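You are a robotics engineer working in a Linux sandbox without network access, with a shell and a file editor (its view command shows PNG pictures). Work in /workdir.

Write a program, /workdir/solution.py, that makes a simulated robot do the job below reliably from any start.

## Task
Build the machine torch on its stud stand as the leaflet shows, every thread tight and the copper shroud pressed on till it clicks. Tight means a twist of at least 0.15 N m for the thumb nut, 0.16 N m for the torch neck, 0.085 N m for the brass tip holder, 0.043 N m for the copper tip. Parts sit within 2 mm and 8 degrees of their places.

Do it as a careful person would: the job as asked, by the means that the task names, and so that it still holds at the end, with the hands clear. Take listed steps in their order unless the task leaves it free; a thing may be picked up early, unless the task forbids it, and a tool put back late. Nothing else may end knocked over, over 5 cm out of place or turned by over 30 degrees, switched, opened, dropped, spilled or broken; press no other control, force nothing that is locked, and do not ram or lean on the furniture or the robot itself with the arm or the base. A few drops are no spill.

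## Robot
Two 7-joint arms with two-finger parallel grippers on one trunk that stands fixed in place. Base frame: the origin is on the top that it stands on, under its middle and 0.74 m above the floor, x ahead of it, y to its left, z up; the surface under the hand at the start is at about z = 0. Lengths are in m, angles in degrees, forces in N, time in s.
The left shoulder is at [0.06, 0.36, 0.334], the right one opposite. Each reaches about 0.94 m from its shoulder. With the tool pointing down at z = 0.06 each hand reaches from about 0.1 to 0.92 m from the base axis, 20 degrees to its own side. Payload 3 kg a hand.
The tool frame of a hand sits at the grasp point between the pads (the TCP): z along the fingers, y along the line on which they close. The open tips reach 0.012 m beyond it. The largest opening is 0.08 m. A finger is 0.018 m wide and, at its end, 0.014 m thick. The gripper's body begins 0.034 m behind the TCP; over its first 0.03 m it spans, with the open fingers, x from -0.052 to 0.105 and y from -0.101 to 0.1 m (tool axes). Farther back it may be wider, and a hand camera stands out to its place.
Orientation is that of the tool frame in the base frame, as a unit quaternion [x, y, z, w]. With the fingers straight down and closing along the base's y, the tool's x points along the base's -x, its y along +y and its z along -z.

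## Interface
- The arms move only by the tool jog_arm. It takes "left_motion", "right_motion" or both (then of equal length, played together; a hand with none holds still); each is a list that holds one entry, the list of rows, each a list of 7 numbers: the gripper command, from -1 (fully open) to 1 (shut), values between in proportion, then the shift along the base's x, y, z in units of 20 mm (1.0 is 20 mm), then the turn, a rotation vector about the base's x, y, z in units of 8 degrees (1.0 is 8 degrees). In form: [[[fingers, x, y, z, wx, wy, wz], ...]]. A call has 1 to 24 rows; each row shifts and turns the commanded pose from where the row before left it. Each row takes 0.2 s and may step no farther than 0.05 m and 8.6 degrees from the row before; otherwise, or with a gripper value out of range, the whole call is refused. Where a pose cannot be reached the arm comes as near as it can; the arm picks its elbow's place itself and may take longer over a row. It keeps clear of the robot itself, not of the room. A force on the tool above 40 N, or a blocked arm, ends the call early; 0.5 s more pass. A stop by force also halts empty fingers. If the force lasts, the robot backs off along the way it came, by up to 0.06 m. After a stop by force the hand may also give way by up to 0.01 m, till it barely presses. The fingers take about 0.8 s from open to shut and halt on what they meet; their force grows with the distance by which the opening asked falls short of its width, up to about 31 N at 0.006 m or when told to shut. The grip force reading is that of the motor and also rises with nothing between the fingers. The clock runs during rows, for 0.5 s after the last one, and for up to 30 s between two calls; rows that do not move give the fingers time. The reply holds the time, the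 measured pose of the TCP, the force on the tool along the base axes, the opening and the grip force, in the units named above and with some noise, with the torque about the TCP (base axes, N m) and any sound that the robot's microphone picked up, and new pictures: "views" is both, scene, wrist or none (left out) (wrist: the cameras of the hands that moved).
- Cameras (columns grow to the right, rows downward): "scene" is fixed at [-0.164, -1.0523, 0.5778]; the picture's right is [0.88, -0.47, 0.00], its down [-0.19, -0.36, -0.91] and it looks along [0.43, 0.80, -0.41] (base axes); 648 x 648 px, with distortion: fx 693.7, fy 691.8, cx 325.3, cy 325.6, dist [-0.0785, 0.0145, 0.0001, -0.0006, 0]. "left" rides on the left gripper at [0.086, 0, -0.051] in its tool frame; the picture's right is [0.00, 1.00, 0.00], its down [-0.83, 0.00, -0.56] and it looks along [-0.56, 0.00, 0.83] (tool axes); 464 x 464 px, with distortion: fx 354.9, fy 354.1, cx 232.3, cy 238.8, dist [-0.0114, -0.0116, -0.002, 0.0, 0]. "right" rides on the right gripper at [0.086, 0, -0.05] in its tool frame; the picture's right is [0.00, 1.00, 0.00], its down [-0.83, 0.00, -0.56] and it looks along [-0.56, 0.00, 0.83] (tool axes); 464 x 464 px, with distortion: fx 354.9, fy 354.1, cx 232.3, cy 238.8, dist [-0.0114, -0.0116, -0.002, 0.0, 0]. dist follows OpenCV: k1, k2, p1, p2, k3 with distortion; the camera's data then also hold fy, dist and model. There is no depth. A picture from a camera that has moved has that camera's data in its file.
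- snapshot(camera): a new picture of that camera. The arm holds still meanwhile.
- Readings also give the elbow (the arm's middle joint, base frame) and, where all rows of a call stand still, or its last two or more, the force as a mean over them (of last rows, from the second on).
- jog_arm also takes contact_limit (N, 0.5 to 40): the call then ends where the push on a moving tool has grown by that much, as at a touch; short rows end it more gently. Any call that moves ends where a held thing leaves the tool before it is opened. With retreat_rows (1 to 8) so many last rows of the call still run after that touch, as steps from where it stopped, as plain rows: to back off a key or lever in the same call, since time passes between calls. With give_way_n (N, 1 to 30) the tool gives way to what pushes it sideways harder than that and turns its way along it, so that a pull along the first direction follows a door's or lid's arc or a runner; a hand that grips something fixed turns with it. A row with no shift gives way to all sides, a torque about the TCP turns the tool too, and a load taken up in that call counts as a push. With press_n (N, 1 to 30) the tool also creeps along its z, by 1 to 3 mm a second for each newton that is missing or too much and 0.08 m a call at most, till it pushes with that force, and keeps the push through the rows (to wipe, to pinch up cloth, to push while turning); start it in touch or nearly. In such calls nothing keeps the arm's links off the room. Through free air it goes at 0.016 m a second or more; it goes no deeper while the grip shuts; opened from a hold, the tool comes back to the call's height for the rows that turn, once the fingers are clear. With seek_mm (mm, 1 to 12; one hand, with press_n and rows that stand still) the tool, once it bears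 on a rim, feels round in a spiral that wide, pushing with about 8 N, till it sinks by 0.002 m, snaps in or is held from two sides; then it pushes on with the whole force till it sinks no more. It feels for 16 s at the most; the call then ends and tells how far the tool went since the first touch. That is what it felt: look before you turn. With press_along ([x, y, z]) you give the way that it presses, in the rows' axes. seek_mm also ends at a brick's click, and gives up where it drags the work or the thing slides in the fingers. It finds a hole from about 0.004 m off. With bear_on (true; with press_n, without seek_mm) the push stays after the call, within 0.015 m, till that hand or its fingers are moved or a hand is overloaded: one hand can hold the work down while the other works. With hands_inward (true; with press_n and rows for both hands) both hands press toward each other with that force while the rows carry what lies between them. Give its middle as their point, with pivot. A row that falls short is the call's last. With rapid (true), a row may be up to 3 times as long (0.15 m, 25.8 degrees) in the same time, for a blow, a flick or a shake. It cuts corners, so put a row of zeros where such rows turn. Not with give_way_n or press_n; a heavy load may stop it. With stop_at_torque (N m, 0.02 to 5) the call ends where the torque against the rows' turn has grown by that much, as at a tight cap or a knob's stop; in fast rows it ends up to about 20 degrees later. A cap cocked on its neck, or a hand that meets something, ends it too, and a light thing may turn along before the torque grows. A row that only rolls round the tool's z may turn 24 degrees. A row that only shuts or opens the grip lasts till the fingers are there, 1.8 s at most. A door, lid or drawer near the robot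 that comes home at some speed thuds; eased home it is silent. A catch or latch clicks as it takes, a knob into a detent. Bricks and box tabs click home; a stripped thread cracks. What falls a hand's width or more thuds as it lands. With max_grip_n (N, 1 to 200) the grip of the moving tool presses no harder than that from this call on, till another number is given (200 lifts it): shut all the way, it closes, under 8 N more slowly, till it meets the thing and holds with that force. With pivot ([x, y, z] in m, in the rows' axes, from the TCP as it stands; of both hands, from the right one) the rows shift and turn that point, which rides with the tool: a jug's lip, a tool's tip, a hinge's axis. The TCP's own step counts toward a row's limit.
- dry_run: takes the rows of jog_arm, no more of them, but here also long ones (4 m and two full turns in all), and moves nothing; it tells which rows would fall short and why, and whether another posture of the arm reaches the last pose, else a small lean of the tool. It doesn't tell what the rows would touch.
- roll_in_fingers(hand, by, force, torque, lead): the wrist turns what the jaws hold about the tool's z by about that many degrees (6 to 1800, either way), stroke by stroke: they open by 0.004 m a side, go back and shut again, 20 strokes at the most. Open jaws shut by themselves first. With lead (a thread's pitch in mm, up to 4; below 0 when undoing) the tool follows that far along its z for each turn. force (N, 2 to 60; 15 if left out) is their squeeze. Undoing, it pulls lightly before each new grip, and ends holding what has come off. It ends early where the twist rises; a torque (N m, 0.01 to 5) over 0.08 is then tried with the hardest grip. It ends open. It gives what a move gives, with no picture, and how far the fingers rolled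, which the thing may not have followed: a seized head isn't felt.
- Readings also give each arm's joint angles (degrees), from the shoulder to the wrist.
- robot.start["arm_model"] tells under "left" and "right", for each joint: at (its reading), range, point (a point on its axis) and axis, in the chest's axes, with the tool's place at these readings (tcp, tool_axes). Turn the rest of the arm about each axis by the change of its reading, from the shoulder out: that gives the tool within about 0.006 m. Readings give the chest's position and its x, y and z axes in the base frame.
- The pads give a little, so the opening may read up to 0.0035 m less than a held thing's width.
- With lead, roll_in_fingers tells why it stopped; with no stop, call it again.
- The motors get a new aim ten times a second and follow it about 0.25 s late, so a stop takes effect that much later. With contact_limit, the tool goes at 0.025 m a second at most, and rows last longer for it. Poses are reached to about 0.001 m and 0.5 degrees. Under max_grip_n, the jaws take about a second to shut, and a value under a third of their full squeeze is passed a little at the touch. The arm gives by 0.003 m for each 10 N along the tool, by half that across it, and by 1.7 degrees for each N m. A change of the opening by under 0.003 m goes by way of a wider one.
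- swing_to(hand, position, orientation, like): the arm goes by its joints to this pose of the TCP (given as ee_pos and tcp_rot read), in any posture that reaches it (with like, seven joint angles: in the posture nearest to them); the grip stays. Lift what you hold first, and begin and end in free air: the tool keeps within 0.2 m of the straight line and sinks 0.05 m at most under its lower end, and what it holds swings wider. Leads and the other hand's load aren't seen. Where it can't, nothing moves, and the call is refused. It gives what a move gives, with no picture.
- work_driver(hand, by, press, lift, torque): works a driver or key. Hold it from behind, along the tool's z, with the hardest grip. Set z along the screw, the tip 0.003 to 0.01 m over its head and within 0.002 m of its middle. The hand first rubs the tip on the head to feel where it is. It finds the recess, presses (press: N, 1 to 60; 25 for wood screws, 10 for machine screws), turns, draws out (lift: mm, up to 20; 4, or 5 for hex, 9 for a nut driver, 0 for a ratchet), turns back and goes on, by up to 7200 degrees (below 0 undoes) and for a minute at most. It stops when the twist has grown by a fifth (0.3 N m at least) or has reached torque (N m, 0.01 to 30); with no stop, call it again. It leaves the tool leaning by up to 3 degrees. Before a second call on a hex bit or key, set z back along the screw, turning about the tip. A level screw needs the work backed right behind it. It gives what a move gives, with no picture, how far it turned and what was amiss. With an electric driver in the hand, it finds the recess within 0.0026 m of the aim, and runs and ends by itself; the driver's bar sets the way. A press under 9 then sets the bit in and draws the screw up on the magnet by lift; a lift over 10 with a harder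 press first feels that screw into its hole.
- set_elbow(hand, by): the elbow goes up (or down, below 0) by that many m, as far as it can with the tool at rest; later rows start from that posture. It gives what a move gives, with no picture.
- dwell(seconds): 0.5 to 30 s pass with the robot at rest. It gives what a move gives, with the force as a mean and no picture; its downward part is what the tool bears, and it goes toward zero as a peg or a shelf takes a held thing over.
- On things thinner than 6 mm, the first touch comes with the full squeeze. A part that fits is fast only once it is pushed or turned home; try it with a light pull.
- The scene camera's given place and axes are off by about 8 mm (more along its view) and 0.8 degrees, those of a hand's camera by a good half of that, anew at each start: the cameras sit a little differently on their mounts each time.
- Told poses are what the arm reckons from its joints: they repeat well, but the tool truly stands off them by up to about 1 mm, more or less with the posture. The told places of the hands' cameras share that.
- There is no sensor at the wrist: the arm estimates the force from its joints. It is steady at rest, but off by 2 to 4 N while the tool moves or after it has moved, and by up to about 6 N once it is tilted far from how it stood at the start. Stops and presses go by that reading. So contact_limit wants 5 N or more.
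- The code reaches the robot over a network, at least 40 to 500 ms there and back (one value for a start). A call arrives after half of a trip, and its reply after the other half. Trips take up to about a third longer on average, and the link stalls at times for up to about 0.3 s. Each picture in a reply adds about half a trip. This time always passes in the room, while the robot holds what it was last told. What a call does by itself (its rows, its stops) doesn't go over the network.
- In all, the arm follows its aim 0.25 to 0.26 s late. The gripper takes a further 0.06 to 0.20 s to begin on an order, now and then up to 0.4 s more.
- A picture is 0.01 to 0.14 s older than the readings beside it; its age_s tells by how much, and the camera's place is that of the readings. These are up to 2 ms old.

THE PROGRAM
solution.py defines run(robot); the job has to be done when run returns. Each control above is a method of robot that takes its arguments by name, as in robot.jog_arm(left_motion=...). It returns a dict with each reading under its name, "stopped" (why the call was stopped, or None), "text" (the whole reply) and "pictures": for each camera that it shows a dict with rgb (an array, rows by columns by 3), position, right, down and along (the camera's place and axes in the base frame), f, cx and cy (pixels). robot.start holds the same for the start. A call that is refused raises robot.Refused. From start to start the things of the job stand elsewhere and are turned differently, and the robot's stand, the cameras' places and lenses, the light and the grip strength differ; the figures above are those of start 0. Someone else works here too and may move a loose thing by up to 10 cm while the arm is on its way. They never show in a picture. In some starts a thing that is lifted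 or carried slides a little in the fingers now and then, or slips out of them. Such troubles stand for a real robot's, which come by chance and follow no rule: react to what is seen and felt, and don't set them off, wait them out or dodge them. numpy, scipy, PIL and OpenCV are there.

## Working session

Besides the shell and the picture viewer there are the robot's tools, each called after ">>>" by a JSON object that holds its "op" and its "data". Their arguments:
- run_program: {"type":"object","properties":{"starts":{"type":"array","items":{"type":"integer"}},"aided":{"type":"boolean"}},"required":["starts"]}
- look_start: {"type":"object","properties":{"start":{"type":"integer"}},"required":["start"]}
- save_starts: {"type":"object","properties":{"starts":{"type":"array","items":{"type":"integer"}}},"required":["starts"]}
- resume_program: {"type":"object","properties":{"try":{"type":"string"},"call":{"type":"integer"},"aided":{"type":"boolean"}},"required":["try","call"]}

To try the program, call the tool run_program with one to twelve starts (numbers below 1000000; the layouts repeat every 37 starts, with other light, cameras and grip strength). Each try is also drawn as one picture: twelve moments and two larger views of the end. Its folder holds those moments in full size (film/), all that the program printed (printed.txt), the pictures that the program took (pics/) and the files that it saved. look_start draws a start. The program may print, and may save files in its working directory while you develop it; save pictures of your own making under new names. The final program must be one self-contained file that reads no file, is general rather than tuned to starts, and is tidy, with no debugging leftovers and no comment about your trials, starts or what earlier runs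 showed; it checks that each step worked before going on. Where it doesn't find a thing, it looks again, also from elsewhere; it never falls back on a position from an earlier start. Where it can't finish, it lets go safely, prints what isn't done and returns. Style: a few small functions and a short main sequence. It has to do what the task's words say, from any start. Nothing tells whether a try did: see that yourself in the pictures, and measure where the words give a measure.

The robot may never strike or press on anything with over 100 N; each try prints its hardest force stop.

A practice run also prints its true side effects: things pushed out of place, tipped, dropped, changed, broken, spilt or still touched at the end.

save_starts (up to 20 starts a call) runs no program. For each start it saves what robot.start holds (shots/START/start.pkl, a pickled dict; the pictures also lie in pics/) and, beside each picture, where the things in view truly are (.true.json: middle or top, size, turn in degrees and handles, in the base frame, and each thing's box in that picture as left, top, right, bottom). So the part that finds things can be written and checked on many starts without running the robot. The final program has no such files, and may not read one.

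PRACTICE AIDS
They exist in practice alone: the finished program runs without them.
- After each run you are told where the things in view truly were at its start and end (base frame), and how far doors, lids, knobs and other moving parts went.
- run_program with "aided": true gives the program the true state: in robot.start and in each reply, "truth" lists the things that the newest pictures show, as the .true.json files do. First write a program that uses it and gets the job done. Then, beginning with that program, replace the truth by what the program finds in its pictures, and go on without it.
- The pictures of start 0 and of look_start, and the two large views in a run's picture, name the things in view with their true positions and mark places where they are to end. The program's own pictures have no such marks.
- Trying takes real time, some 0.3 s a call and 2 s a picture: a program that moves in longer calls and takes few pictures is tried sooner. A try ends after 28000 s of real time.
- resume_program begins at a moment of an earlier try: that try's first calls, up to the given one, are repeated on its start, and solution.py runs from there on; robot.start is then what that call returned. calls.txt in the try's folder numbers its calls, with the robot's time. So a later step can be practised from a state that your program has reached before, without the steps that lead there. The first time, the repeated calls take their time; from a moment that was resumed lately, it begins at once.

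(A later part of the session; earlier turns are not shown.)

```bash
cd /workdir && cat src/d_arm.py
```

```text
# ------------------------------------------------------------------ arms

def balls(xs, ys, zs, r):
    return [(x * MM, y * MM, z * MM, r * MM) for x in xs for y in ys for z in zs]


HAND_BALLS = np.array(
    balls((-9, 9), range(-88, 89, 16), (-46,), 13) + balls((0,), range(-80, 81, 20), (-62, -82), 23)
    + balls((-41,), (-12, 0, 12), (-44, -56), 13) + balls((92,), (0,), (-56,), 24) + balls((55,), (0,), (-74,), 14)
    + balls((0,), (0,), (-130, -165, -200, -240), 47) + balls((0,), (60,), (-123,), 30))
FINGER_BALLS = np.array(
    balls((-6, 0, 6), (3, 7, 11), (9,), 3) + balls((-8, 0, 8), (0.5,), (11.5,), 0.5) + balls((-5, 5), (4, 10), (3, -4), 4.3)
    + balls((-4, 4), (12,), (-13,), 6.5) + balls((-4, 4), (16,), (-21,), 6.5) + balls((-4, 4), (20,), (-29,), 6.5))
POST_BALLS = np.array(balls((0,), (0,), (20, 60), 50) + balls((50,), (0,), (80,), 35)
                      + balls((-10,), (0,), range(100, 900, 40), 32))
LINK_RADII = np.array([90, 98, 74, 74, 62, 62, 62, 60, 60, 60, 60, 60, 58, 58, 58, 40, 40, 40, 53, 56]) * MM
GUARD = 0.014   # the robot lets its parts come no nearer to each other
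TRUNK_LINKS, WRIST_LINKS = 10, 15   # balls before the first never meet the table; the hand may meet them
ELBOWS = np.array([[-0.7 * bend, 15, bend, 120, 0, 50, 0] for bend in (0, -35, 35, -75, 75)]
                  + [[side * 10, 25, side * 10, 150, side * 145, -10, 0] for side in (-1, 1)])   # wrist turned over


def gripper_balls(gap):
    finger = FINGER_BALLS + [0, gap / 2, 0, 0]
    return np.vstack([finger, finger * [1, -1, 1, 1], HAND_BALLS])


def ball_gap(a, ra, b, rb):
    """The least gap between two sets of balls, for each posture of a batch."""
    square = (a * a).sum(-1)[..., :, None] + (b * b).sum(-1)[..., None, :] - 2 * a @ np.swapaxes(b, -1, -2)
    return (np.sqrt(np.maximum(square, 0)) - ra[:, None] - rb).min(axis=(-1, -2))


class Chain:
    """The kinematics of one arm, for batches of postures (joint angles in degrees)."""

    def __init__(self, model, chest):
        self.zero = np.array(model["at"])
        self.low, self.high = np.array(model["range"]).T
        self.points = apply(chest, model["point"])
        self.axes = unit(np.array(model["axis"]) @ chest[:3, :3].T)
        x, _, z = np.array(model["tool_axes"])
        self.tool = chest @ frame(model["tcp"], z, x)

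    def forward(self, Q):
        """Tool poses, joint points and joint axes."""
        turns = np.radians(np.atleast_2d(Q) - self.zero)[:, :, None, None]
        T = np.tile(np.eye(4), (len(turns), 1, 1))
        points, axes = [], []
        for i, (point, axis) in enumerate(zip(self.points, self.axes)):
            points.append(T[:, :3, :3] @ point + T[:, :3, 3])
            axes.append(T[:, :3, :3] @ axis)
            K = np.zeros((4, 4))
            K[:3, :3], K[:3, 3] = np.cross(np.eye(3), axis), np.cross(point, axis)
            T = T @ (np.eye(4) + np.sin(turns[:, i]) * K + (1 - np.cos(turns[:, i])) * (K @ K))
        return T @ self.tool, np.stack(points, 1), np.stack(axes, 1)

    def solve(self, goals, Q, rounds=4, free=False):
        """Postures near Q that reach the goals, and which of them do. If free, the last joint may wrap round."""
        Q = np.array(Q, float)
        for i in range(rounds + 1):
            T, points, axes = self.forward(Q)
            twist = Rotation.from_matrix(goals[:, :3, :3] @ np.swapaxes(T[:, :3, :3], 1, 2)).as_rotvec()
            error = np.hstack([goals[:, :3, 3] - T[:, :3, 3], 0.3 * twist])
            if i == rounds:
                break
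            J = np.concatenate([np.cross(axes, T[:, None, :3, 3] - points), 0.3 * axes], axis=2)
            eased = J * np.array([1, 1, 0.05 if free else 1, 1, 1, 1, 1])[:, None]
            square = np.swapaxes(J, 1, 2) @ eased + 1e-4 * np.eye(6)
            step = np.degrees(eased @ np.linalg.solve(square, error[..., None]))[..., 0]
            Q += step * np.minimum(1, 35 / np.maximum(np.abs(step).max(1, keepdims=True), 1e-9))
            Q[:, :6] = np.clip(Q[:, :6], self.low[:6] + 2, self.high[:6] - 2)
        if free:
            middle = (self.low[6] + self.high[6]) / 2
            Q[:, 6] = (Q[:, 6] - middle + 180) % 360 - 180 + middle
        return Q, (np.linalg.norm(error, axis=1) < 0.4 * MM) & (self.slack(Q) > 1.5)

    def slack(self, Q):
        return np.minimum(Q - self.low, self.high - Q).min(-1)

    def postures(self, goals, seeds=ELBOWS):
        """Postures for each goal, one from each seed that leads there: (index of the goal, posture)."""
        index = np.repeat(np.arange(len(goals)), len(seeds))
        wrist = goals[index, :3, 3] - 0.2 * goals[index, :3, 2] - self.points[1]
        Q = np.tile(seeds, (len(goals), 1))
        Q[:, 0] += np.degrees(np.arctan2(wrist[:, 1], wrist[:, 0])) * self.axes[0, 2]
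        T = self.forward(Q)[0]
        x = np.einsum("nij,ni->nj", T[:, :3, :3], goals[index, :3, 0])
        Q[:, 6] += np.degrees(np.arctan2(x[:, 1], x[:, 0])) * np.sign(self.axes[6] @ self.tool[:3, 2])
        Q, good = self.solve(goals[index], Q, rounds=18, free=True)
        return index[good], Q[good]

    def links(self, Q):
        """Tool poses and the middles of the balls that stand for the links, from the foot to the wrist."""
        T, P, A = self.forward(Q)
        shoulder, upper, elbow, wrist = P[:, 1], P[:, 2], P[:, 3], P[:, 5]
        fore = wrist + ((elbow - wrist) * A[:, 4]).sum(1, keepdims=True) * A[:, 4]
        foot = shoulder * [1, 1, 0]
        middles = [foot + [0, 0, 0.05], foot + [-0.08, 0, 0.05], foot + 0.14 * UP, foot + 0.21 * UP]
        middles += [shoulder + s * A[:, 1] for s in (-0.07, 0, 0.07)]
        middles += [shoulder + t * (upper - shoulder) for t in (0.35, 0.55, 0.75)]
        middles += [elbow + s * A[:, 3] for s in (-0.055, 0.055)]
        middles += [fore + t * (wrist - fore) for t in (0.15, 0.3, 0.43)]
        middles += [fore + t * (wrist - fore) + 0.075 * A[:, 5] for t in (0.55, 0.7, 0.85)]
        middles += [wrist + s * A[:, 5] for s in (0.08, 0.02)]
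        return T, np.stack(middles, 1)


class Arm:
    """One arm: its readings, what it holds, how near it comes to things, and its moves."""

    def __init__(self, cell, side):
        self.cell, self.side = cell, side
        start = cell.readings
        self.chain = Chain(start["arm_model"][side], pose(start["chest position"], np.array(start["chest axes"]).T))
        self.foot = self.chain.points[1] * [1, 1, 0]
        self.opening = self.gap
        self.load = None        # the held thing, with its pose in the tool frame
        self.mount = np.eye(4)  # the camera's true pose in the frame of its told one
        self.white = None       # the table's colour, as the camera sees it

    def reading(self, name):
        return np.array(self.cell.readings[f"{self.side}_{name}"])

    @property
    def q(self):
        return self.reading("joint angles")

    @property
    def T(self):
        return pose(self.reading("ee_pos"), Rotation.from_quat(self.reading("tcp_rot")).as_matrix())

    @property
    def gap(self):
        return float(self.reading("finger_gap"))

    @property
    def carried(self):
        """A list of the held thing, as it is in the room."""
        return [] if self.load is None else [Thing(self.load.kind, self.T @ self.load.T)]

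    @property
    def other(self):
        return next(arm for arm in self.cell.arms if arm is not self)

    def body(self, Q, gap, tool=None):
        """Middles and radii of the balls of the links and the gripper."""
        T, links = self.chain.links(Q)
        T = T if tool is None else tool[None]
        hand = gripper_balls(gap)
        middles = hand[:, :3] @ np.swapaxes(T[:, :3, :3], 1, 2) + T[:, None, :3, 3]
        return np.concatenate([links, middles], axis=1), np.r_[LINK_RADII, hand[:, 3]]

    def robot_gap(self, Q, opening=None, other_q=None):
        """The gap to the robot's own body, for each posture."""
        P, r = self.body(Q, self.opening if opening is None else opening)
        big = r > 0.012
        big[len(LINK_RADII):len(LINK_RADII) + 2 * len(FINGER_BALLS):6] = True
        P, r = P[:, big], r[big]
        theirs, their_r = self.other.body(self.other.q if other_q is None else other_q, self.other.opening)
        fixed, fixed_r = np.vstack([theirs[0, big], POST_BALLS[:, :3]]), np.r_[their_r[big], POST_BALLS[:, 3]]
        own = ball_gap(P[:, :TRUNK_LINKS - 1], r[:TRUNK_LINKS - 1], P[:, WRIST_LINKS + 1:], r[WRIST_LINKS + 1:])
        return np.minimum(own, ball_gap(P[:, 7:], r[7:], fixed, fixed_r))

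    def room_gap(self, Q):
        """The gap of the arm and its load to the table and the things on it, for each posture."""
        P, r = self.body(Q, self.opening)
        gap = (self.cell.distance(P[:, TRUNK_LINKS:], (), 0.1) - r[TRUNK_LINKS:]).min(1)
        if self.load is not None:
            corners = apply(self.chain.forward(Q)[0] @ self.load.T, self.load.shape.corners)
            gap = np.minimum(gap, self.cell.distance(corners).min(1))
        return gap

    # -- moves

    def rows(self, goal, speed=1.0):
        T = self.T
        shift, twist = goal[:3, 3] - T[:3, 3], turn_of(goal[:3, :3] @ T[:3, :3].T)
        n = max(1, math.ceil(max(np.linalg.norm(shift) / 0.03, np.linalg.norm(twist) / 8) / speed))
        return [[1 - self.opening / 0.04, *(shift / n / 0.02).tolist(), *(twist / n / 8).tolist()]] * n

    def jog(self, rows, **options):
        for i in range(0, len(rows), 24):
            reply = self.cell.call("jog_arm", **{self.side + "_motion": [rows[i:i + 24]]}, **options)
            self.check_load(reply)
            if reply["stopped"]:
                break
        return reply

    def check_load(self, reply):
        """After a stop or a change of the opening, feels whether the load is still between the fingers."""
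        if self.load is not None and (reply["stopped"] or self.gap < self.load.shape.width - 4 * MM):
            self.cell.call("jog_arm", **{self.side + "_motion": [[[1, 0, 0, 0, 0, 0, 0]]]})
            if self.gap < 3 * MM:
                kind, self.load, self.cell.last_seen = self.load.kind, None, self.T[:3, 3] * [1, 1, 0]
                raise Mishap(f"the {kind} slipped out of the fingers")

    def slide(self, goal, speed=1.0, **options):
        """Goes straight to the goal."""
        return self.jog(self.rows(goal, speed), **options)

    def settle(self, goal):
        """Goes straight to the goal, as exactly as it can."""
        for _ in range(3):
            self.slide(goal)
            distance, twist = apart(self.T, goal)
            if distance < 0.3 * MM and twist < 0.25:
                break

    def back_off(self, by):
        self.slide(self.T @ pose([0, 0, -by]))

    def set_fingers(self, opening, **options):
        self.opening = float(np.clip(opening, 0, 0.08))
        return self.jog([[1 - self.opening / 0.04, 0, 0, 0, 0, 0, 0]], **options)

    def follow(self, Q, goals, steps=5):
        """The postures in which the arm gets from Q straight to the goals, and which of them it reaches."""
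        T = self.chain.forward(Q)[0]
        twist = Rotation.from_matrix(goals[:, :3, :3] @ np.swapaxes(T[:, :3, :3], 1, 2)).as_rotvec()
        good, trail = np.ones(len(T), bool), []
        for t in np.linspace(0, 1, steps + 1)[1:]:
            between = T + t * (goals - T)
            between[:, :3, :3] = Rotation.from_rotvec(t * twist).as_matrix() @ T[:, :3, :3]
            Q, reached = self.chain.solve(between, np.atleast_2d(Q), rounds=3)
            good &= reached
            trail.append(Q)
        return np.stack(trail, 1), good

    def ways_in(self, goals, starts, opening):
        """Postures at the starts from which the arm goes straight to the goals: (index of the goal, posture, cost)."""
        index, Q = self.chain.postures(goals)
        if not len(Q):
            return index, Q, np.zeros(0)
        trail, good = self.follow(Q, starts[index], 3)
        first, resting = trail[:, -1], self.other.rest(goals[0, :3, 3])
        links = self.chain.links(Q)[1][:, TRUNK_LINKS:]
        room = (self.cell.distance(links, (), 0.1) - LINK_RADII[TRUNK_LINKS:]).min(1)
        near = np.minimum(self.robot_gap(Q, opening, resting), self.robot_gap(first, opening, resting))
        cost = self.effort(first) + np.maximum(0, 12 - self.chain.slack(Q)) / 6 + np.maximum(0, 0.03 - near) * 150
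        good &= (room > 0.008) & (near > GUARD) & (self.chain.slack(Q) > 3)
        return index[good], first[good], cost[good]

    def margin(self, Q, other_q=None):
        """By how much the postures keep clearer than a free move needs."""
        return np.minimum(self.room_gap(Q) - 0.02, self.robot_gap(Q, None, other_q) - 0.02)

    def leg_is_clear(self, a, b):
        Q = np.linspace(a, b, 3 + int(np.abs(b - a).max() / 2.5))
        T = self.chain.forward(Q)[0]
        z, margin = T[:, 2, 3], self.margin(Q)
        from_end = [np.linalg.norm(T[:, :3, 3] - T[i, :3, 3], axis=1) for i in (0, -1)]
        need = np.minimum(0, np.minimum(margin[0] + 0.2 * from_end[0], margin[-1] + 0.2 * from_end[1]) - 0.002)
        return (margin >= need).all() and z.min() > min(z[0], z[-1]) - 0.04

    def stations(self, q):
        """Postures above q, by way of which the arm may leave or reach it."""
        T = self.chain.forward(q)[0][0]
        toward = unit((self.foot + [0.35, 0, 0] - T[:3, 3]) * [1, 1, 0])
        goals = np.array([shifted(T, h * (UP + k * toward)) for h in (0.04, 0.08, 0.14, 0.22, 0.32) for k in (0, 0.6)])
        trail, good = self.follow(np.tile(q, (len(goals), 1)), goals)
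        return [s for s in trail[good, -1] if self.margin(s)[0] > 0 and self.leg_is_clear(q, s)]

    def route(self, goal):
        """Postures that lead to the goal by clear legs, or None."""
        q = self.q
        if self.leg_is_clear(q, goal):
            return [goal]
        starts, ends = [q] + self.stations(q), [goal] + self.stations(goal)
        pairs = sorted(((i, j) for i in range(len(starts)) for j in range(len(ends))), key=lambda ij: max(ij) + sum(ij))
        for i, j in pairs[1:40]:
            if self.leg_is_clear(starts[i], ends[j]):
                return [starts[i]] * (i > 0) + [ends[j]] * (j > 0) + [goal]
        middle = (starts[-1] + ends[-1]) / 2 + [0, -15, 0, -15, 0, 15, 0]
        vias = middle + np.random.default_rng(0).normal(0, 25, (80, 7))
        for via in vias[(self.chain.slack(vias) > 5) & (self.margin(vias) > 0)]:
            if self.leg_is_clear(starts[-1], via) and self.leg_is_clear(via, ends[-1]):
                return starts[1:][-1:] + [via] + ends[1:][-1:] + [goal]
        return None

    def travel(self, goal):
        """Swings to the posture by a clear way. Tells whether it got there."""
        route = self.route(goal)
        if route is None:
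            return False
        for end in route:
            q = self.q
            legs = math.ceil(np.abs((end - q) / [50, 50, 50, 50, 70, 70, 150]).max())
            for stop in np.linspace(q, end, legs + 1)[1:]:
                T = self.chain.forward(stop)[0][0]
                try:
                    reply = self.cell.call("swing_to", hand=self.side, position=T[:3, 3].tolist(), like=stop.tolist(),
                                           orientation=Rotation.from_matrix(T[:3, :3]).as_quat().tolist())
                except self.cell.robot.Refused:
                    return False
                self.check_load(reply)
                if reply["stopped"]:
                    return False
        return True

    def effort(self, Q):
        """What speaks against each posture: a long way, a joint near its end, the elbow far to one side."""
        way = np.abs((Q - self.q) * [1, 1, 1, 1, 0.6, 0.6, 0.35]).max(1)
        return way / 100 + np.maximum(0, 12 - self.chain.slack(Q)) / 12 + np.abs(Q[:, 2]) / 80

    def go_to_any(self, goals, costs=None):
        """Travels to the easiest of the goals that is clear. Gives its index, or None."""
        goals = np.array(goals)
        index, Q = self.chain.postures(goals)
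        trail, near = self.follow(np.tile(self.q, (len(goals), 1)), goals)
        index, Q = np.r_[index, np.flatnonzero(near)], np.vstack([Q, trail[near, -1]])
        if not len(Q):
            return None
        cost = self.effort(Q) + (0 if costs is None else np.asarray(costs)[index])
        cost[self.margin(Q) < -0.005] = np.inf
        for k in np.argsort(cost)[:5]:
            if np.isfinite(cost[k]) and self.travel(Q[k]):
                return index[k]
        return None

    def unease(self, point):
        """How badly the arm is placed for work at the point."""
        return abs(np.linalg.norm((point - self.foot)[:2]) - 0.48) + 0.08 * (self.q[0] < self.other.q[0])

    def rest(self, point):
        """A posture that is out of the way while the other arm works at the point."""
        toward = math.degrees(math.atan2(point[1] - self.foot[1], point[0] - self.foot[0])) * self.chain.axes[0, 2]
        return np.array([np.clip(toward - 110, -150, -50), 0, 0, 135, 0, 45, -45])

    def make_room(self, point):
        rest = self.rest(point)
        if np.abs(self.q - rest)[1:4].max() > 15 or self.q[0] > rest[0] + 12:
            if not self.travel(np.r_[rest[:6], self.q[6]]) and not self.travel(rest):
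                raise Failed(f"the {self.side} arm finds no way to its resting place")


class Cell:
    """The robot and what is known of the things around it."""

    def __init__(self, robot):
        self.robot, self.readings = robot, dict(robot.start)
        self.things = []        # all that is known to stand on the table
        self.built = []         # of these, the stand and the parts that are in their places
        self.mistaken = []      # what a closer look did not bear out
        self.last_seen = None   # the place where a part went missing
        self.sounds, self.mishaps = [], 0
        self.arms = [Arm(self, "left"), Arm(self, "right")]

    def call(self, name, **arguments):
        reply = getattr(self.robot, name)(**arguments)
        self.readings.update(reply)
        self.sounds.append(str(reply.get("heard", "")))
        return reply

    @property
    def loose(self):
        return [thing for thing in self.things if thing.kind in PARTS and thing not in self.built]

    def whim(self, count):
        """Random costs that grow with the mishaps of the present step, so that a new try goes another way."""
        return np.random.default_rng(self.mishaps).random(count) * min(self.mishaps, 3)

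    def around(self, thing):
        """The other things that are near enough to hide it."""
        return [other for other in self.things
                if other is not thing and other.distance(thing.middle[None], 0.3)[0] < 0.1 + thing.shape.size]

    def hand_gap(self, tools, gap, skip=(), within=0.012):
        """How near a gripper with that opening comes to the table and the things, at each of the tool poses."""
        hand = gripper_balls(gap)
        P = hand[:, :3] @ np.swapaxes(tools[:, :3, :3], 1, 2) + tools[:, None, :3, 3]
        small = hand[:, 3] < 0.01
        return np.minimum(within, np.minimum(
            (self.distance(P[:, small], skip, within + 0.007) - hand[small, 3]).min(1),
            (self.distance(P[:, ~small], skip, within + 0.05) - hand[~small, 3]).min(1) - 0.002))

    def distance(self, P, skip=(), within=0.05):
        """How far the points are from the table, the wall behind it and the things."""
        low, high = P.reshape(-1, 3).min(0) - within, P.reshape(-1, 3).max(0) + within
        gaps = [thing.distance(P, within) for thing in self.things
                if thing not in skip and (thing.box[0] < high).all() and (thing.box[1] > low).all()]
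        return np.min(gaps + [P[..., 2], 0.74 - P[..., 0]], axis=0)
```

```bash
cd /workdir && cat src/e_eyes.py src/f_plan.py
```

```text
# ------------------------------------------------------------------ looking

CAMERA = frame([0.0861, 0, -0.0501], [-0.5626, 0, 0.8267], [0, 1, 0])   # in the tool frame


def sight(bearing, dip):
    return heading(bearing) * math.cos(math.radians(dip)) - UP * math.sin(math.radians(dip))


def viewpoint(target, bearing, dip, distance, roll=0):
    """The tool pose whose camera looks at the target along that bearing and dip."""
    along = sight(bearing, dip)
    return frame(target - distance * along, along, turn(along, roll) @ heading(bearing + 90)) @ inv(CAMERA)


def look(arm):
    """A picture of the arm's camera, with the robot's own parts masked."""
    view = View(arm.cell.call("snapshot", camera=arm.side)["pictures"][arm.side], arm)
    bodies = [each.body(each.q, each.gap, each.T) for each in arm.cell.arms]
    P = np.vstack([middles[0] for middles, _ in bodies] + [POST_BALLS[:, :3]])
    radii = np.concatenate([radii for _, radii in bodies] + [POST_BALLS[:, 3]])
    local = apply(inv(view.T), P)
    for i in np.argsort(-local[:, 2]):
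        (x, y, depth), radius = local[i], radii[i]
        if depth > 1.3 * radius and max(abs(x), abs(y)) < 0.7 * depth + radius:
            centre = view.project(P[i]).round().astype(int).tolist()
            cv2.circle(view.robot, centre, round((radius + MM) * view.focal[0] / depth), round(depth / MM), -1)
    return view


def marks(view):
    """Rays (camera frame) and descriptors of the marks of print in the view."""
    green = cv2.GaussianBlur(view.rgb[..., 1].astype(np.float32), (0, 0), 0.7)
    grey = np.clip(green * 150 / np.percentile(green, 90), 0, 255).astype(np.uint8)
    points, descriptors = cv2.SIFT_create(contrastThreshold=0.02, enable_precise_upscale=True).detectAndCompute(
        grey, (view.robot == 9999).astype(np.uint8))
    if len(points) < 2:
        return np.zeros((0, 3)), np.zeros((0, 128), np.float32)
    return view.rays([p.pt for p in points]), descriptors


def shared_marks(a, b):
    """Rays of the marks on one plane that both views show."""
    pairs = [(m[0].queryIdx, m[0].trainIdx) for m in cv2.BFMatcher().knnMatch(a[1], b[1], k=2)
             if len(m) == 2 and m[0].distance < 0.75 * m[1].distance]
    if len(pairs) < 20:
        return np.zeros((2, 0, 3))
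    rays = np.array([a[0][[i for i, _ in pairs]], b[0][[j for _, j in pairs]]])
    good = cv2.findHomography(rays[0, :, :2].copy(), rays[1, :, :2].copy(), cv2.RANSAC, 1 / 355)[1][:, 0] > 0
    return rays[:, good & (good.sum() >= 18)]


def solve_print(views, matches, arms):
    """Corrects the cameras' mounts so that the print lies on one plane in all views. Gives its points and normal."""
    def on_plane(x):
        mounts = {arm: nudged(np.eye(4), x[6 * k:6 * k + 6]) for k, arm in enumerate(arms)}
        cameras = [view.told @ mounts[view.arm] for view in views]
        points, errors = [], [x[:12] / np.tile(np.repeat([0.01, 0.02], 3), 2)]
        for i, j, (a, b) in matches:
            rays, eye = a @ cameras[i][:3, :3].T, cameras[i][:3, 3]
            points.append(eye + rays * ((1 - eye @ x[12:]) / (rays @ x[12:]))[:, None])
            seen = apply(inv(cameras[j]), points[-1])
            errors.append(355 * (seen[:, :2] / seen[:, 2:] - b[:, :2]).ravel() * min(1, 6 / math.sqrt(len(a))))
        return np.concatenate(errors), np.vstack(points), mounts

    x = least_squares(lambda x: on_plane(x)[0], np.r_[np.zeros(12), 1.9, 0, -1], loss="soft_l1", x_scale="jac").x
    _, points, mounts = on_plane(x)
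    for arm in arms:
        arm.mount = mounts[arm]
    for view in views:
        view.T = view.told @ view.arm.mount
    return points, unit(x[12:])


def read_leaflet(cell):
    """Both cameras look at the leaflet from all round: that tells how they sit on the hands, and where it stands."""
    views, found, matches = [], [], []
    target = np.array([0.58, 0.0, 0.12])
    for arm in cell.arms:
        arm.other.make_room(target)
        outward = np.sign(arm.foot[1])
        for bearing, dip, distance, roll, aside in ((0, 40, 0.42, 0, 0), (-25, 40, 0.40, 70, 0), (10, 45, 0.27, 0, 0.08),
                                                    (-35, 45, 0.30, -70, -0.08), (0, 50, 0.26, 90, -0.08),
                                                    (20, 40, 0.38, -90, 0.05), (-10, 62, 0.3, 180, 0)):
            goals = [viewpoint(target + [0, aside * outward, 0], bearing * outward, dip + more, distance + back, roll * outward)
                     for more in (0, 10, 20) for back in (0, 0.05, 0.1)]
            if arm.go_to_any(goals, np.arange(9) / 2) is None:
                continue
            views.append(look(arm))
            found.append(marks(views[-1]))
            matches += [(len(found) - 1, j, shared_marks(found[-1], found[j])) for j in range(len(found) - 1)]
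            matches = [match for match in matches if match[2].size]
            if len(views) <= 3 and matches:
                rays = matches[-1][2][0] @ views[matches[-1][0]].T[:3, :3].T
                eye = views[matches[-1][0]].eye
                target[1] = np.median(eye[1] + rays[:, 1] * (target[0] - eye[0]) / rays[:, 0])
    if any(sum(views[i].arm is arm for i, _, _ in matches) < 4 for arm in cell.arms):
        raise Failed("the leaflet is not in sight")
    points, normal = solve_print(views, matches, cell.arms)
    across = unit(np.cross(UP, normal))
    middle = np.median(points, axis=0)
    middle += across * (np.percentile(points @ across, [0.5, 99.5]).mean() - middle @ across)
    slope = np.cross(normal, across)
    return Thing("leaflet", frame(middle + slope * (0.13 - middle[2]) / slope[2], normal, slope))


def table_colour(views):
    """The commonest colour in the views."""
    rgb = np.concatenate([view.rgb[:340:4, ::4].reshape(-1, 3) for view in views]) + 1.0
    colour = np.median(rgb, axis=0)
    for tolerance in (0.3, 0.15, 0.1, 0.07):
        off = np.log(rgb / colour)
        colour = np.median(rgb[(np.ptp(off, axis=1) < tolerance) & (np.abs(off[:, 1]) < 0.4)], axis=0)
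    return colour


def look_at(arm, target, bearing, dip, distance):
    """A view of the target from about that side, as a list; empty if the arm finds no place for it."""
    options = grid(np.array([0, -25, 25]), np.array([0, -12, 12]), np.array([0, 0.04]), np.arange(0, 360, 45))
    goals = [viewpoint(target, bearing + b, dip + d, distance + back, roll) for b, d, back, roll in options]
    return [] if arm.go_to_any(goals, np.abs(options) @ [0.04, 0.08, 20, 0]) is None else [look(arm)]


def survey(cell, offset=0.0):
    """Pictures of the whole table top, in two rows."""
    stops = [(0.39, y, 0) for y in (0.08, 0.24, 0.4, 0.56)] + [(0.22, y, 180) for y in (0.64, 0.48, 0.32, 0.16, 0)]
    views = []
    for arm in sorted(cell.arms, key=lambda arm: -arm.q[0]):
        arm.other.make_room(arm.foot * 0.2 + 0.3 * X)
        own = [view for x, y, bearing in stops
               for view in look_at(arm, np.array([x, y * np.sign(arm.foot[1]) + offset, 0.01]), bearing, 66, 0.29)]
        arm.white = table_colour(own) if arm.white is None else arm.white
        views += own
    return views


def views_round(cell, point, distance, count=2, others=()):
    """Pictures of the point from different sides, taken by the arm that is best placed for it."""
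    options = grid(np.arange(0, 360, 30), np.array([54, 66, 78]), np.array([0, 0.04]))
    goals = np.array([viewpoint(point, bearing, dip, distance + back) for bearing, dip, back in options])
    probes = point + 0.01 * np.vstack([np.eye(3), -np.eye(3)[:2]])
    costs = options @ [0, 0.04, 25] + [6 * hidden(probes, (goal @ CAMERA)[:3, 3], others).mean() for goal in goals]
    views, free = [], np.ones(len(options), bool)
    for arm in sorted(cell.arms, key=lambda arm: arm.unease(point)):
        arm.other.make_room(point)
        while len(views) < count and (k := arm.go_to_any(goals[free], costs[free])) is not None:
            views.append(look(arm))
            free &= np.abs((options[:, 0] - options[free][k, 0] + 180) % 360 - 180) > 75
        if len(views) == count:
            break
    return views


def refresh(cell, views, target=None):
    """Brings what is known of the loose parts up to date with the views."""
    for thing in sorted(cell.loose, key=lambda thing: thing is not target):
        others = cell.around(thing)
        middles = [thing.T @ pose(thing.shape.middle)]
        if thing is target:
            middles += list(climb(thing.kind, thing.middle, [(view, view.unexplained(others)) for view in views], others))
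        elif sum(view.outline(thing, others)[-1] > 0.6 for view in views) < 2:
            continue
        seen = settle_on(thing.kind, middles, views, others)
        note('   refresh', thing.kind, thing is target, round(seen.score, 2), (seen.middle * 1000).round(1), ((seen.middle - thing.middle) * 1000).round(1), round(angle(seen.axis, UP)))
        if seen.score > (SURE if thing is target else LIKELY):
            thing.T, thing.score = seen.T, seen.score
        else:
            cell.things.remove(thing)
            cell.mistaken.append(thing)
            cell.last_seen = thing.middle * [1, 1, 0]
    take_stock(views, cell.things, cell.mistaken)


def inspect(cell, thing):
    """Measures a loose part from close by."""
    views = views_round(cell, thing.middle, 0.145 + thing.shape.size, 2, cell.around(thing))
    if len(views) < 2:
        raise Mishap(f"no hand gets a view of the {thing.kind}")
    refresh(cell, views, thing)
    if thing not in cell.things:
        raise Mishap(f"the {thing.kind} is not where it was")


def find(cell, kind):
    """A loose part of that kind. If none is known, it is looked for: where one went missing, then everywhere."""
    for offset in (None, 0.08, -0.04, 0.0):
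        if any(thing.kind == kind for thing in cell.loose):
            break
        if offset is not None:
            refresh(cell, survey(cell, offset))
        elif cell.last_seen is not None:
            refresh(cell, views_round(cell, cell.last_seen, 0.3, 3))
    found = [thing for thing in cell.loose if thing.kind == kind]
    if not found:
        raise Failed(f"no {kind} is in sight")
    return max(found, key=lambda thing: thing.score)

# ------------------------------------------------------------------ planning

DOWN = np.diag([-1.0, 1, -1])   # the axes of a tool that points down
STANDOFF = 0.075                # from here a hand goes straight to a part
HOLD = np.dtype([("T", float, (4, 4)), ("width", float), ("pitch", float), ("cost", float)])   # T: the tool in the part's frame


def opening_for(kind):
    return SHAPES[kind].width + 9 * MM


def backed(tools, by):
    return tools @ pose([0, 0, -by])


def tilt_of(tools):
    return np.degrees(np.arccos(np.clip(-tools[..., 2, 2], -1, 1)))


def band_holds(shape, band):
    """The ways to hold a part by one of its solids."""
    step = max(1, round((band.z1 - band.z0) / MM / 8)) * MM
    asides = np.array([0, -14, 14, -30, 30] if band.a else [0, -4, 4]) * MM
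    pitch, x, z = grid(np.arange(-170, 181, 10), asides, np.arange(band.z0 - 3 * MM, band.z1 + 4 * MM, step)).T
    T = backed(pose(np.column_stack([x, 0 * x, z]), turn(Y, pitch) @ DOWN), 4 * MM)
    line = np.arange(band.z0 + 0.25 * MM, band.z1, 0.5 * MM)
    on_pad = (line[:, None] * UP + (np.clip(x, -band.a, band.a)[:, None] * X - T[:, :3, 3])[:, None]) @ T[:, :3, :3]
    inside = np.minimum(9 * MM - np.abs(on_pad[..., 0]), 10 * MM - np.abs(on_pad[..., 2] - 2 * MM))
    touch = np.clip(inside / (3 * MM), 0, 1)
    length = touch.sum(1) / 2   # mm of the band that lie well on the pads
    lever = np.hypot(touch @ line / np.maximum(touch.sum(1), 1) - shape.height / 2, x * (band.a > 0))
    width = 2 * (band.b + band.r0)
    cost = np.maximum(0, 12 - length) / 6 + lever / 0.04 + 2 * (1 - width / shape.width) + np.abs(x) * 100 * (band.a == 0)
    hand = gripper_balls(width)
    P = apply(T, hand[:, :3])
    margins = np.where(hand[:, 3] > 0.01, 4 * MM, -0.5 * MM)
    clear = (shape.distance(P) - hand[:, 3] > margins).all(1) & (length > 3.5)
    for wider in (solid for solid in shape.solids if solid.b + solid.r0 > band.b + band.r0 + MM):
        clear &= (wider.distance(P) - hand[:, 3]).min(1) > 1.5 * MM
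    return np.array(list(zip(T, [width] * len(T), pitch, cost)), HOLD)[clear]


@lru_cache(maxsize=None)
def holds(kind):
    shape = SHAPES[kind]
    bands = [s for s in shape.solids if s.r0 == s.r1 and s.x == 0 and (s.a > 0) == (kind in PLATES) and s.r0 > 4 * MM]
    return np.sort(np.concatenate([band_holds(shape, band) for band in bands]), order="cost")


def symmetries(kind):
    """The turns about its middle that leave a part as it is."""
    shape = SHAPES[kind]
    yaws = turn(UP, np.arange(0, 360, 180 if kind in PLATES else 15 if shape.round else 60))
    R = np.concatenate([yaws, yaws @ turn(X, 180)]) if kind in TWO_ENDED else yaws
    return pose(shape.middle, R) @ pose(-shape.middle)


def hand_room(cell, tools, opening, skip):
    """What speaks against the open hand going to each of the tool poses; infinite where it has no room."""
    cost = np.zeros(len(tools))
    for back, least, weight in ((0, 0.4, 0.1), (7, 1, 0.25), (18, 1.5, 0.1), (35, 2, 0.05), (55, 2, 0.05)):
        left = np.flatnonzero(np.isfinite(cost))
        if len(left):
            gap = cell.hand_gap(backed(tools[left], back * MM), opening, skip, 6 * MM) / MM
            cost[left] += np.where(gap < least, np.inf, weight * (6 - gap))
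    return cost


def reachable(cell, arms, tools, starts, costs, opening, skip):
    """Those tool poses that have room and are in reach, the best first: (cost, index, arm, posture at its start)."""
    order = np.argsort(costs)[:min(np.isfinite(costs).sum(), 4000)]
    pool = []
    for some in np.split(order, [n for n in (100, 300, 700, 1500, 2500) if n < len(order)]):
        room = hand_room(cell, tools[some], opening, skip)
        ceiling = costs[some].max(initial=0) + 3
        some, room = some[np.isfinite(room)], room[np.isfinite(room)]
        for arm in arms if len(some) else ():
            index, Q, effort = arm.ways_in(tools[some], starts[some], opening)
            pool += zip(costs[some[index]] + room[index] + effort, some[index], [arm] * len(Q), Q)
        pool.sort(key=lambda way: way[0])
        while pool and pool[0][0] < ceiling:
            yield pool.pop(0)
    yield from pool


def placing_holds(cell, kind, seats, skip):
    """The holds by which the part can be set down on one of the seats, with that in their cost."""
    options = holds(kind)[np.abs(holds(kind)["pitch"]) <= 30]
    seats = seats[::1 + len(seats) // 13]
    room = hand_room(cell, (seats[:, None] @ options["T"]).reshape(-1, 4, 4), opening_for(kind), skip)
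    options["cost"] += room.reshape(len(seats), -1).min(0) + np.abs(options["pitch"]) / 20
    return np.sort(options[np.isfinite(options["cost"])], order="cost")


def hands_gap(giver, giver_opening, takers, taker_opening):
    """The gap between one hand and another, for each pose of the other."""
    a, b = (gripper_balls(opening).astype(np.float32) for opening in (giver_opening, taker_opening))
    return ball_gap(apply((inv(giver) @ takers).astype(np.float32), b[:, :3]), b[:, 3], a[:, :3], a[:, 3])


def partners(kind, giver, options):
    """Those holds (with T in the part's frame) by which one hand can take the part from another, and their turns."""
    opening, S = opening_for(kind), symmetries(kind)
    turns, index = np.repeat(S, len(options), 0), np.tile(np.arange(len(options)), len(S))
    takers = options[index]
    for giver_back, taker_back in ((0, 0), (0, 10), (10, 0), (0, 25), (25, 0), (0, 50)):
        gap = hands_gap(backed(giver, giver_back * MM), opening, backed(turns @ takers["T"], taker_back * MM), opening)
        takers["cost"] += np.maximum(0, 6 * MM - gap) * 100
        takers, turns = takers[gap > 1.5 * MM], turns[gap > 1.5 * MM]
        if not len(takers):
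            break
    order = np.argsort(takers["cost"])
    return takers[order], turns[order]


def spread_out(options, count=40):
    """The best few holds of each pitch."""
    rank = np.array([(options["pitch"][:i] == pitch).sum() for i, pitch in enumerate(options["pitch"])])
    return options[np.argsort(rank + 0.1 * options["cost"])[:count]]


def plan_pick(cell, thing, seats, skip):
    """The best way to take up the part for the seats: (cost, arm, posture, the part's pose turned to suit, hold)."""
    direct = placing_holds(cell, thing.kind, seats, skip)
    if not len(direct):
        return None
    indirect = holds(thing.kind).copy()
    indirect["cost"] += direct["cost"][0] + 4
    options, poses = np.concatenate([direct, indirect]), thing.T @ symmetries(thing.kind)
    tools = (poses[:, None] @ options["T"]).reshape(-1, 4, 4)
    costs = np.tile(options["cost"], len(poses)) + (tilt_of(tools) / 30) ** 2 + cell.whim(len(tools))
    costs[(tilt_of(tools) > 50) | (apply(tools, [[-0.009, 0, 0.012], [0.009, 0, 0.012]])[..., 2].min(1) < 0)] = np.inf
    hopeless = set()
    for cost, k, arm, posture in reachable(cell, cell.arms, tools, backed(tools, STANDOFF), costs, opening_for(thing.kind), skip):
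        s, h = divmod(k, len(options))
        if h < len(direct) or (h not in hopeless and len(partners(thing.kind, options["T"][h], spread_out(direct))[0])):
            return cost, arm, posture, poses[s], options[h]
        hopeless.add(h)
        if len(hopeless) > 60:
            break
    return None


def meetings(giver, between, count=150):
    """Poses of the giving tool, all over the space between the arms, with the taking tool at between from it."""
    rng, toward = np.random.default_rng(0), unit(giver.other.foot - giver.foot)
    spread = angle(UP, between[:3, 2])
    points = rng.uniform([0.24, -0.14, 0.16], [0.42, 0.14, 0.34], (count, 3))
    normal = unit(np.cross(UP, between[:3, 2]) + 1e-6 * X)
    own = np.column_stack([np.cross(normal, UP), normal, UP])
    R = (turn(UP, rng.uniform(-50, 50, count)) @ turn(toward, rng.uniform(-25, 25, count))
         @ turn(np.cross(toward, UP), spread * rng.uniform(0.4, 0.9, count)) @ frame(0 * UP, -UP, -toward)[:3, :3] @ own.T)
    return pose(points, R)


def plan_handover(giver, seats):
    """Ways for the other hand to take the load, the best first: (postures of giver and taker, the load turned, hold)."""
    cell, taker, kind = giver.cell, giver.other, giver.load.kind
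    options, turns = partners(kind, inv(giver.load.T), spread_out(placing_holds(cell, kind, seats, ())))
    ways = []
    for hold, load in list(zip(options, giver.load.T @ turns))[:12]:
        between = load @ hold["T"]
        tools = meetings(giver, between, 60)
        index, QA = giver.chain.postures(tools)
        keep = giver.margin(QA, taker.rest(tools[0, :3, 3])) > 0 if len(QA) else []
        index, QA = index[keep], QA[keep]
        for i, QB, effort in zip(*taker.ways_in(tools @ between, backed(tools @ between, STANDOFF), opening_for(kind))):
            for qa in QA[index == i]:
                cost = hold["cost"] + effort + giver.effort(qa[None])[0] + tools[i, 2, 3] * 6 + tilt_of(tools[i] @ between) / 40
                ways.append((cost, qa, QB, load, hold))
        if len(ways) > 100:
            break
    for _, qa, qb, load, hold in sorted(ways, key=lambda way: way[0])[:60]:
        if taker.margin(qb, qa)[0] > 0:
            yield qa, qb, load, hold


def in_the_way(cell, thing, margin):
    """The loose parts that come nearer than the margin to the thing on its way up."""
    P = apply(thing.T, thing.shape.skin) + np.array([3, 7, 13, 22, 35])[:, None, None] * MM * UP
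    return [other for other in cell.loose if other is not thing and other.distance(P).min() < margin]


def free_seats(cell, thing):
    """Poses in which the part can stand on the table or a board, well clear of everything."""
    ys = [other.T[1, 3] for other in cell.things]
    xs, ys = np.arange(0.08, 0.58, 0.004), np.arange(min(ys + [-0.44]), max(ys + [0.44]), 0.004)
    points = grid(xs, ys, np.array([6, 16, 24, 36, 50]) * MM).reshape(len(xs), len(ys), 5, 3)
    filled = cell.distance(points, [thing], 0.004) < 0.002
    on_board = filled[..., 0] & (cell.distance(points[..., 0, :], [t for t in cell.things if "board" not in t.kind]) < -0.002)
    room = np.array([cv2.distanceTransform(np.pad(mask & ~filled[..., 1:].any(-1), 1).astype(np.uint8), cv2.DIST_L2, 5)[1:-1, 1:-1]
                     for mask in (~filled[..., 0], on_board)]) * 0.004 - thing.shape.radius
    level = points[..., 0, :] * [1, 1, 0]
    cost = np.linalg.norm(level - thing.middle, axis=-1) * 3 + np.maximum(0, 0.035 - room) * 150
    for point, reach in [(cell.built[0].T[:3, 3], 0.14 + thing.shape.radius)] + [(arm.foot, 0.24) for arm in cell.arms]:
        cost += np.maximum(0, reach - np.linalg.norm(level - point, axis=-1)) * 100
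    cost += np.maximum(0, level[..., 0] - 0.44) * 50 + np.where(room < 4 * MM, np.inf, 0) + cell.whim(cost.size).reshape(cost.shape)
    floor, i, j = np.unravel_index(cost.argmin(), cost.shape)
    return pose(level[i, j] + floor * 12 * MM * UP, turn(UP, np.arange(0, 360, 30)))
```

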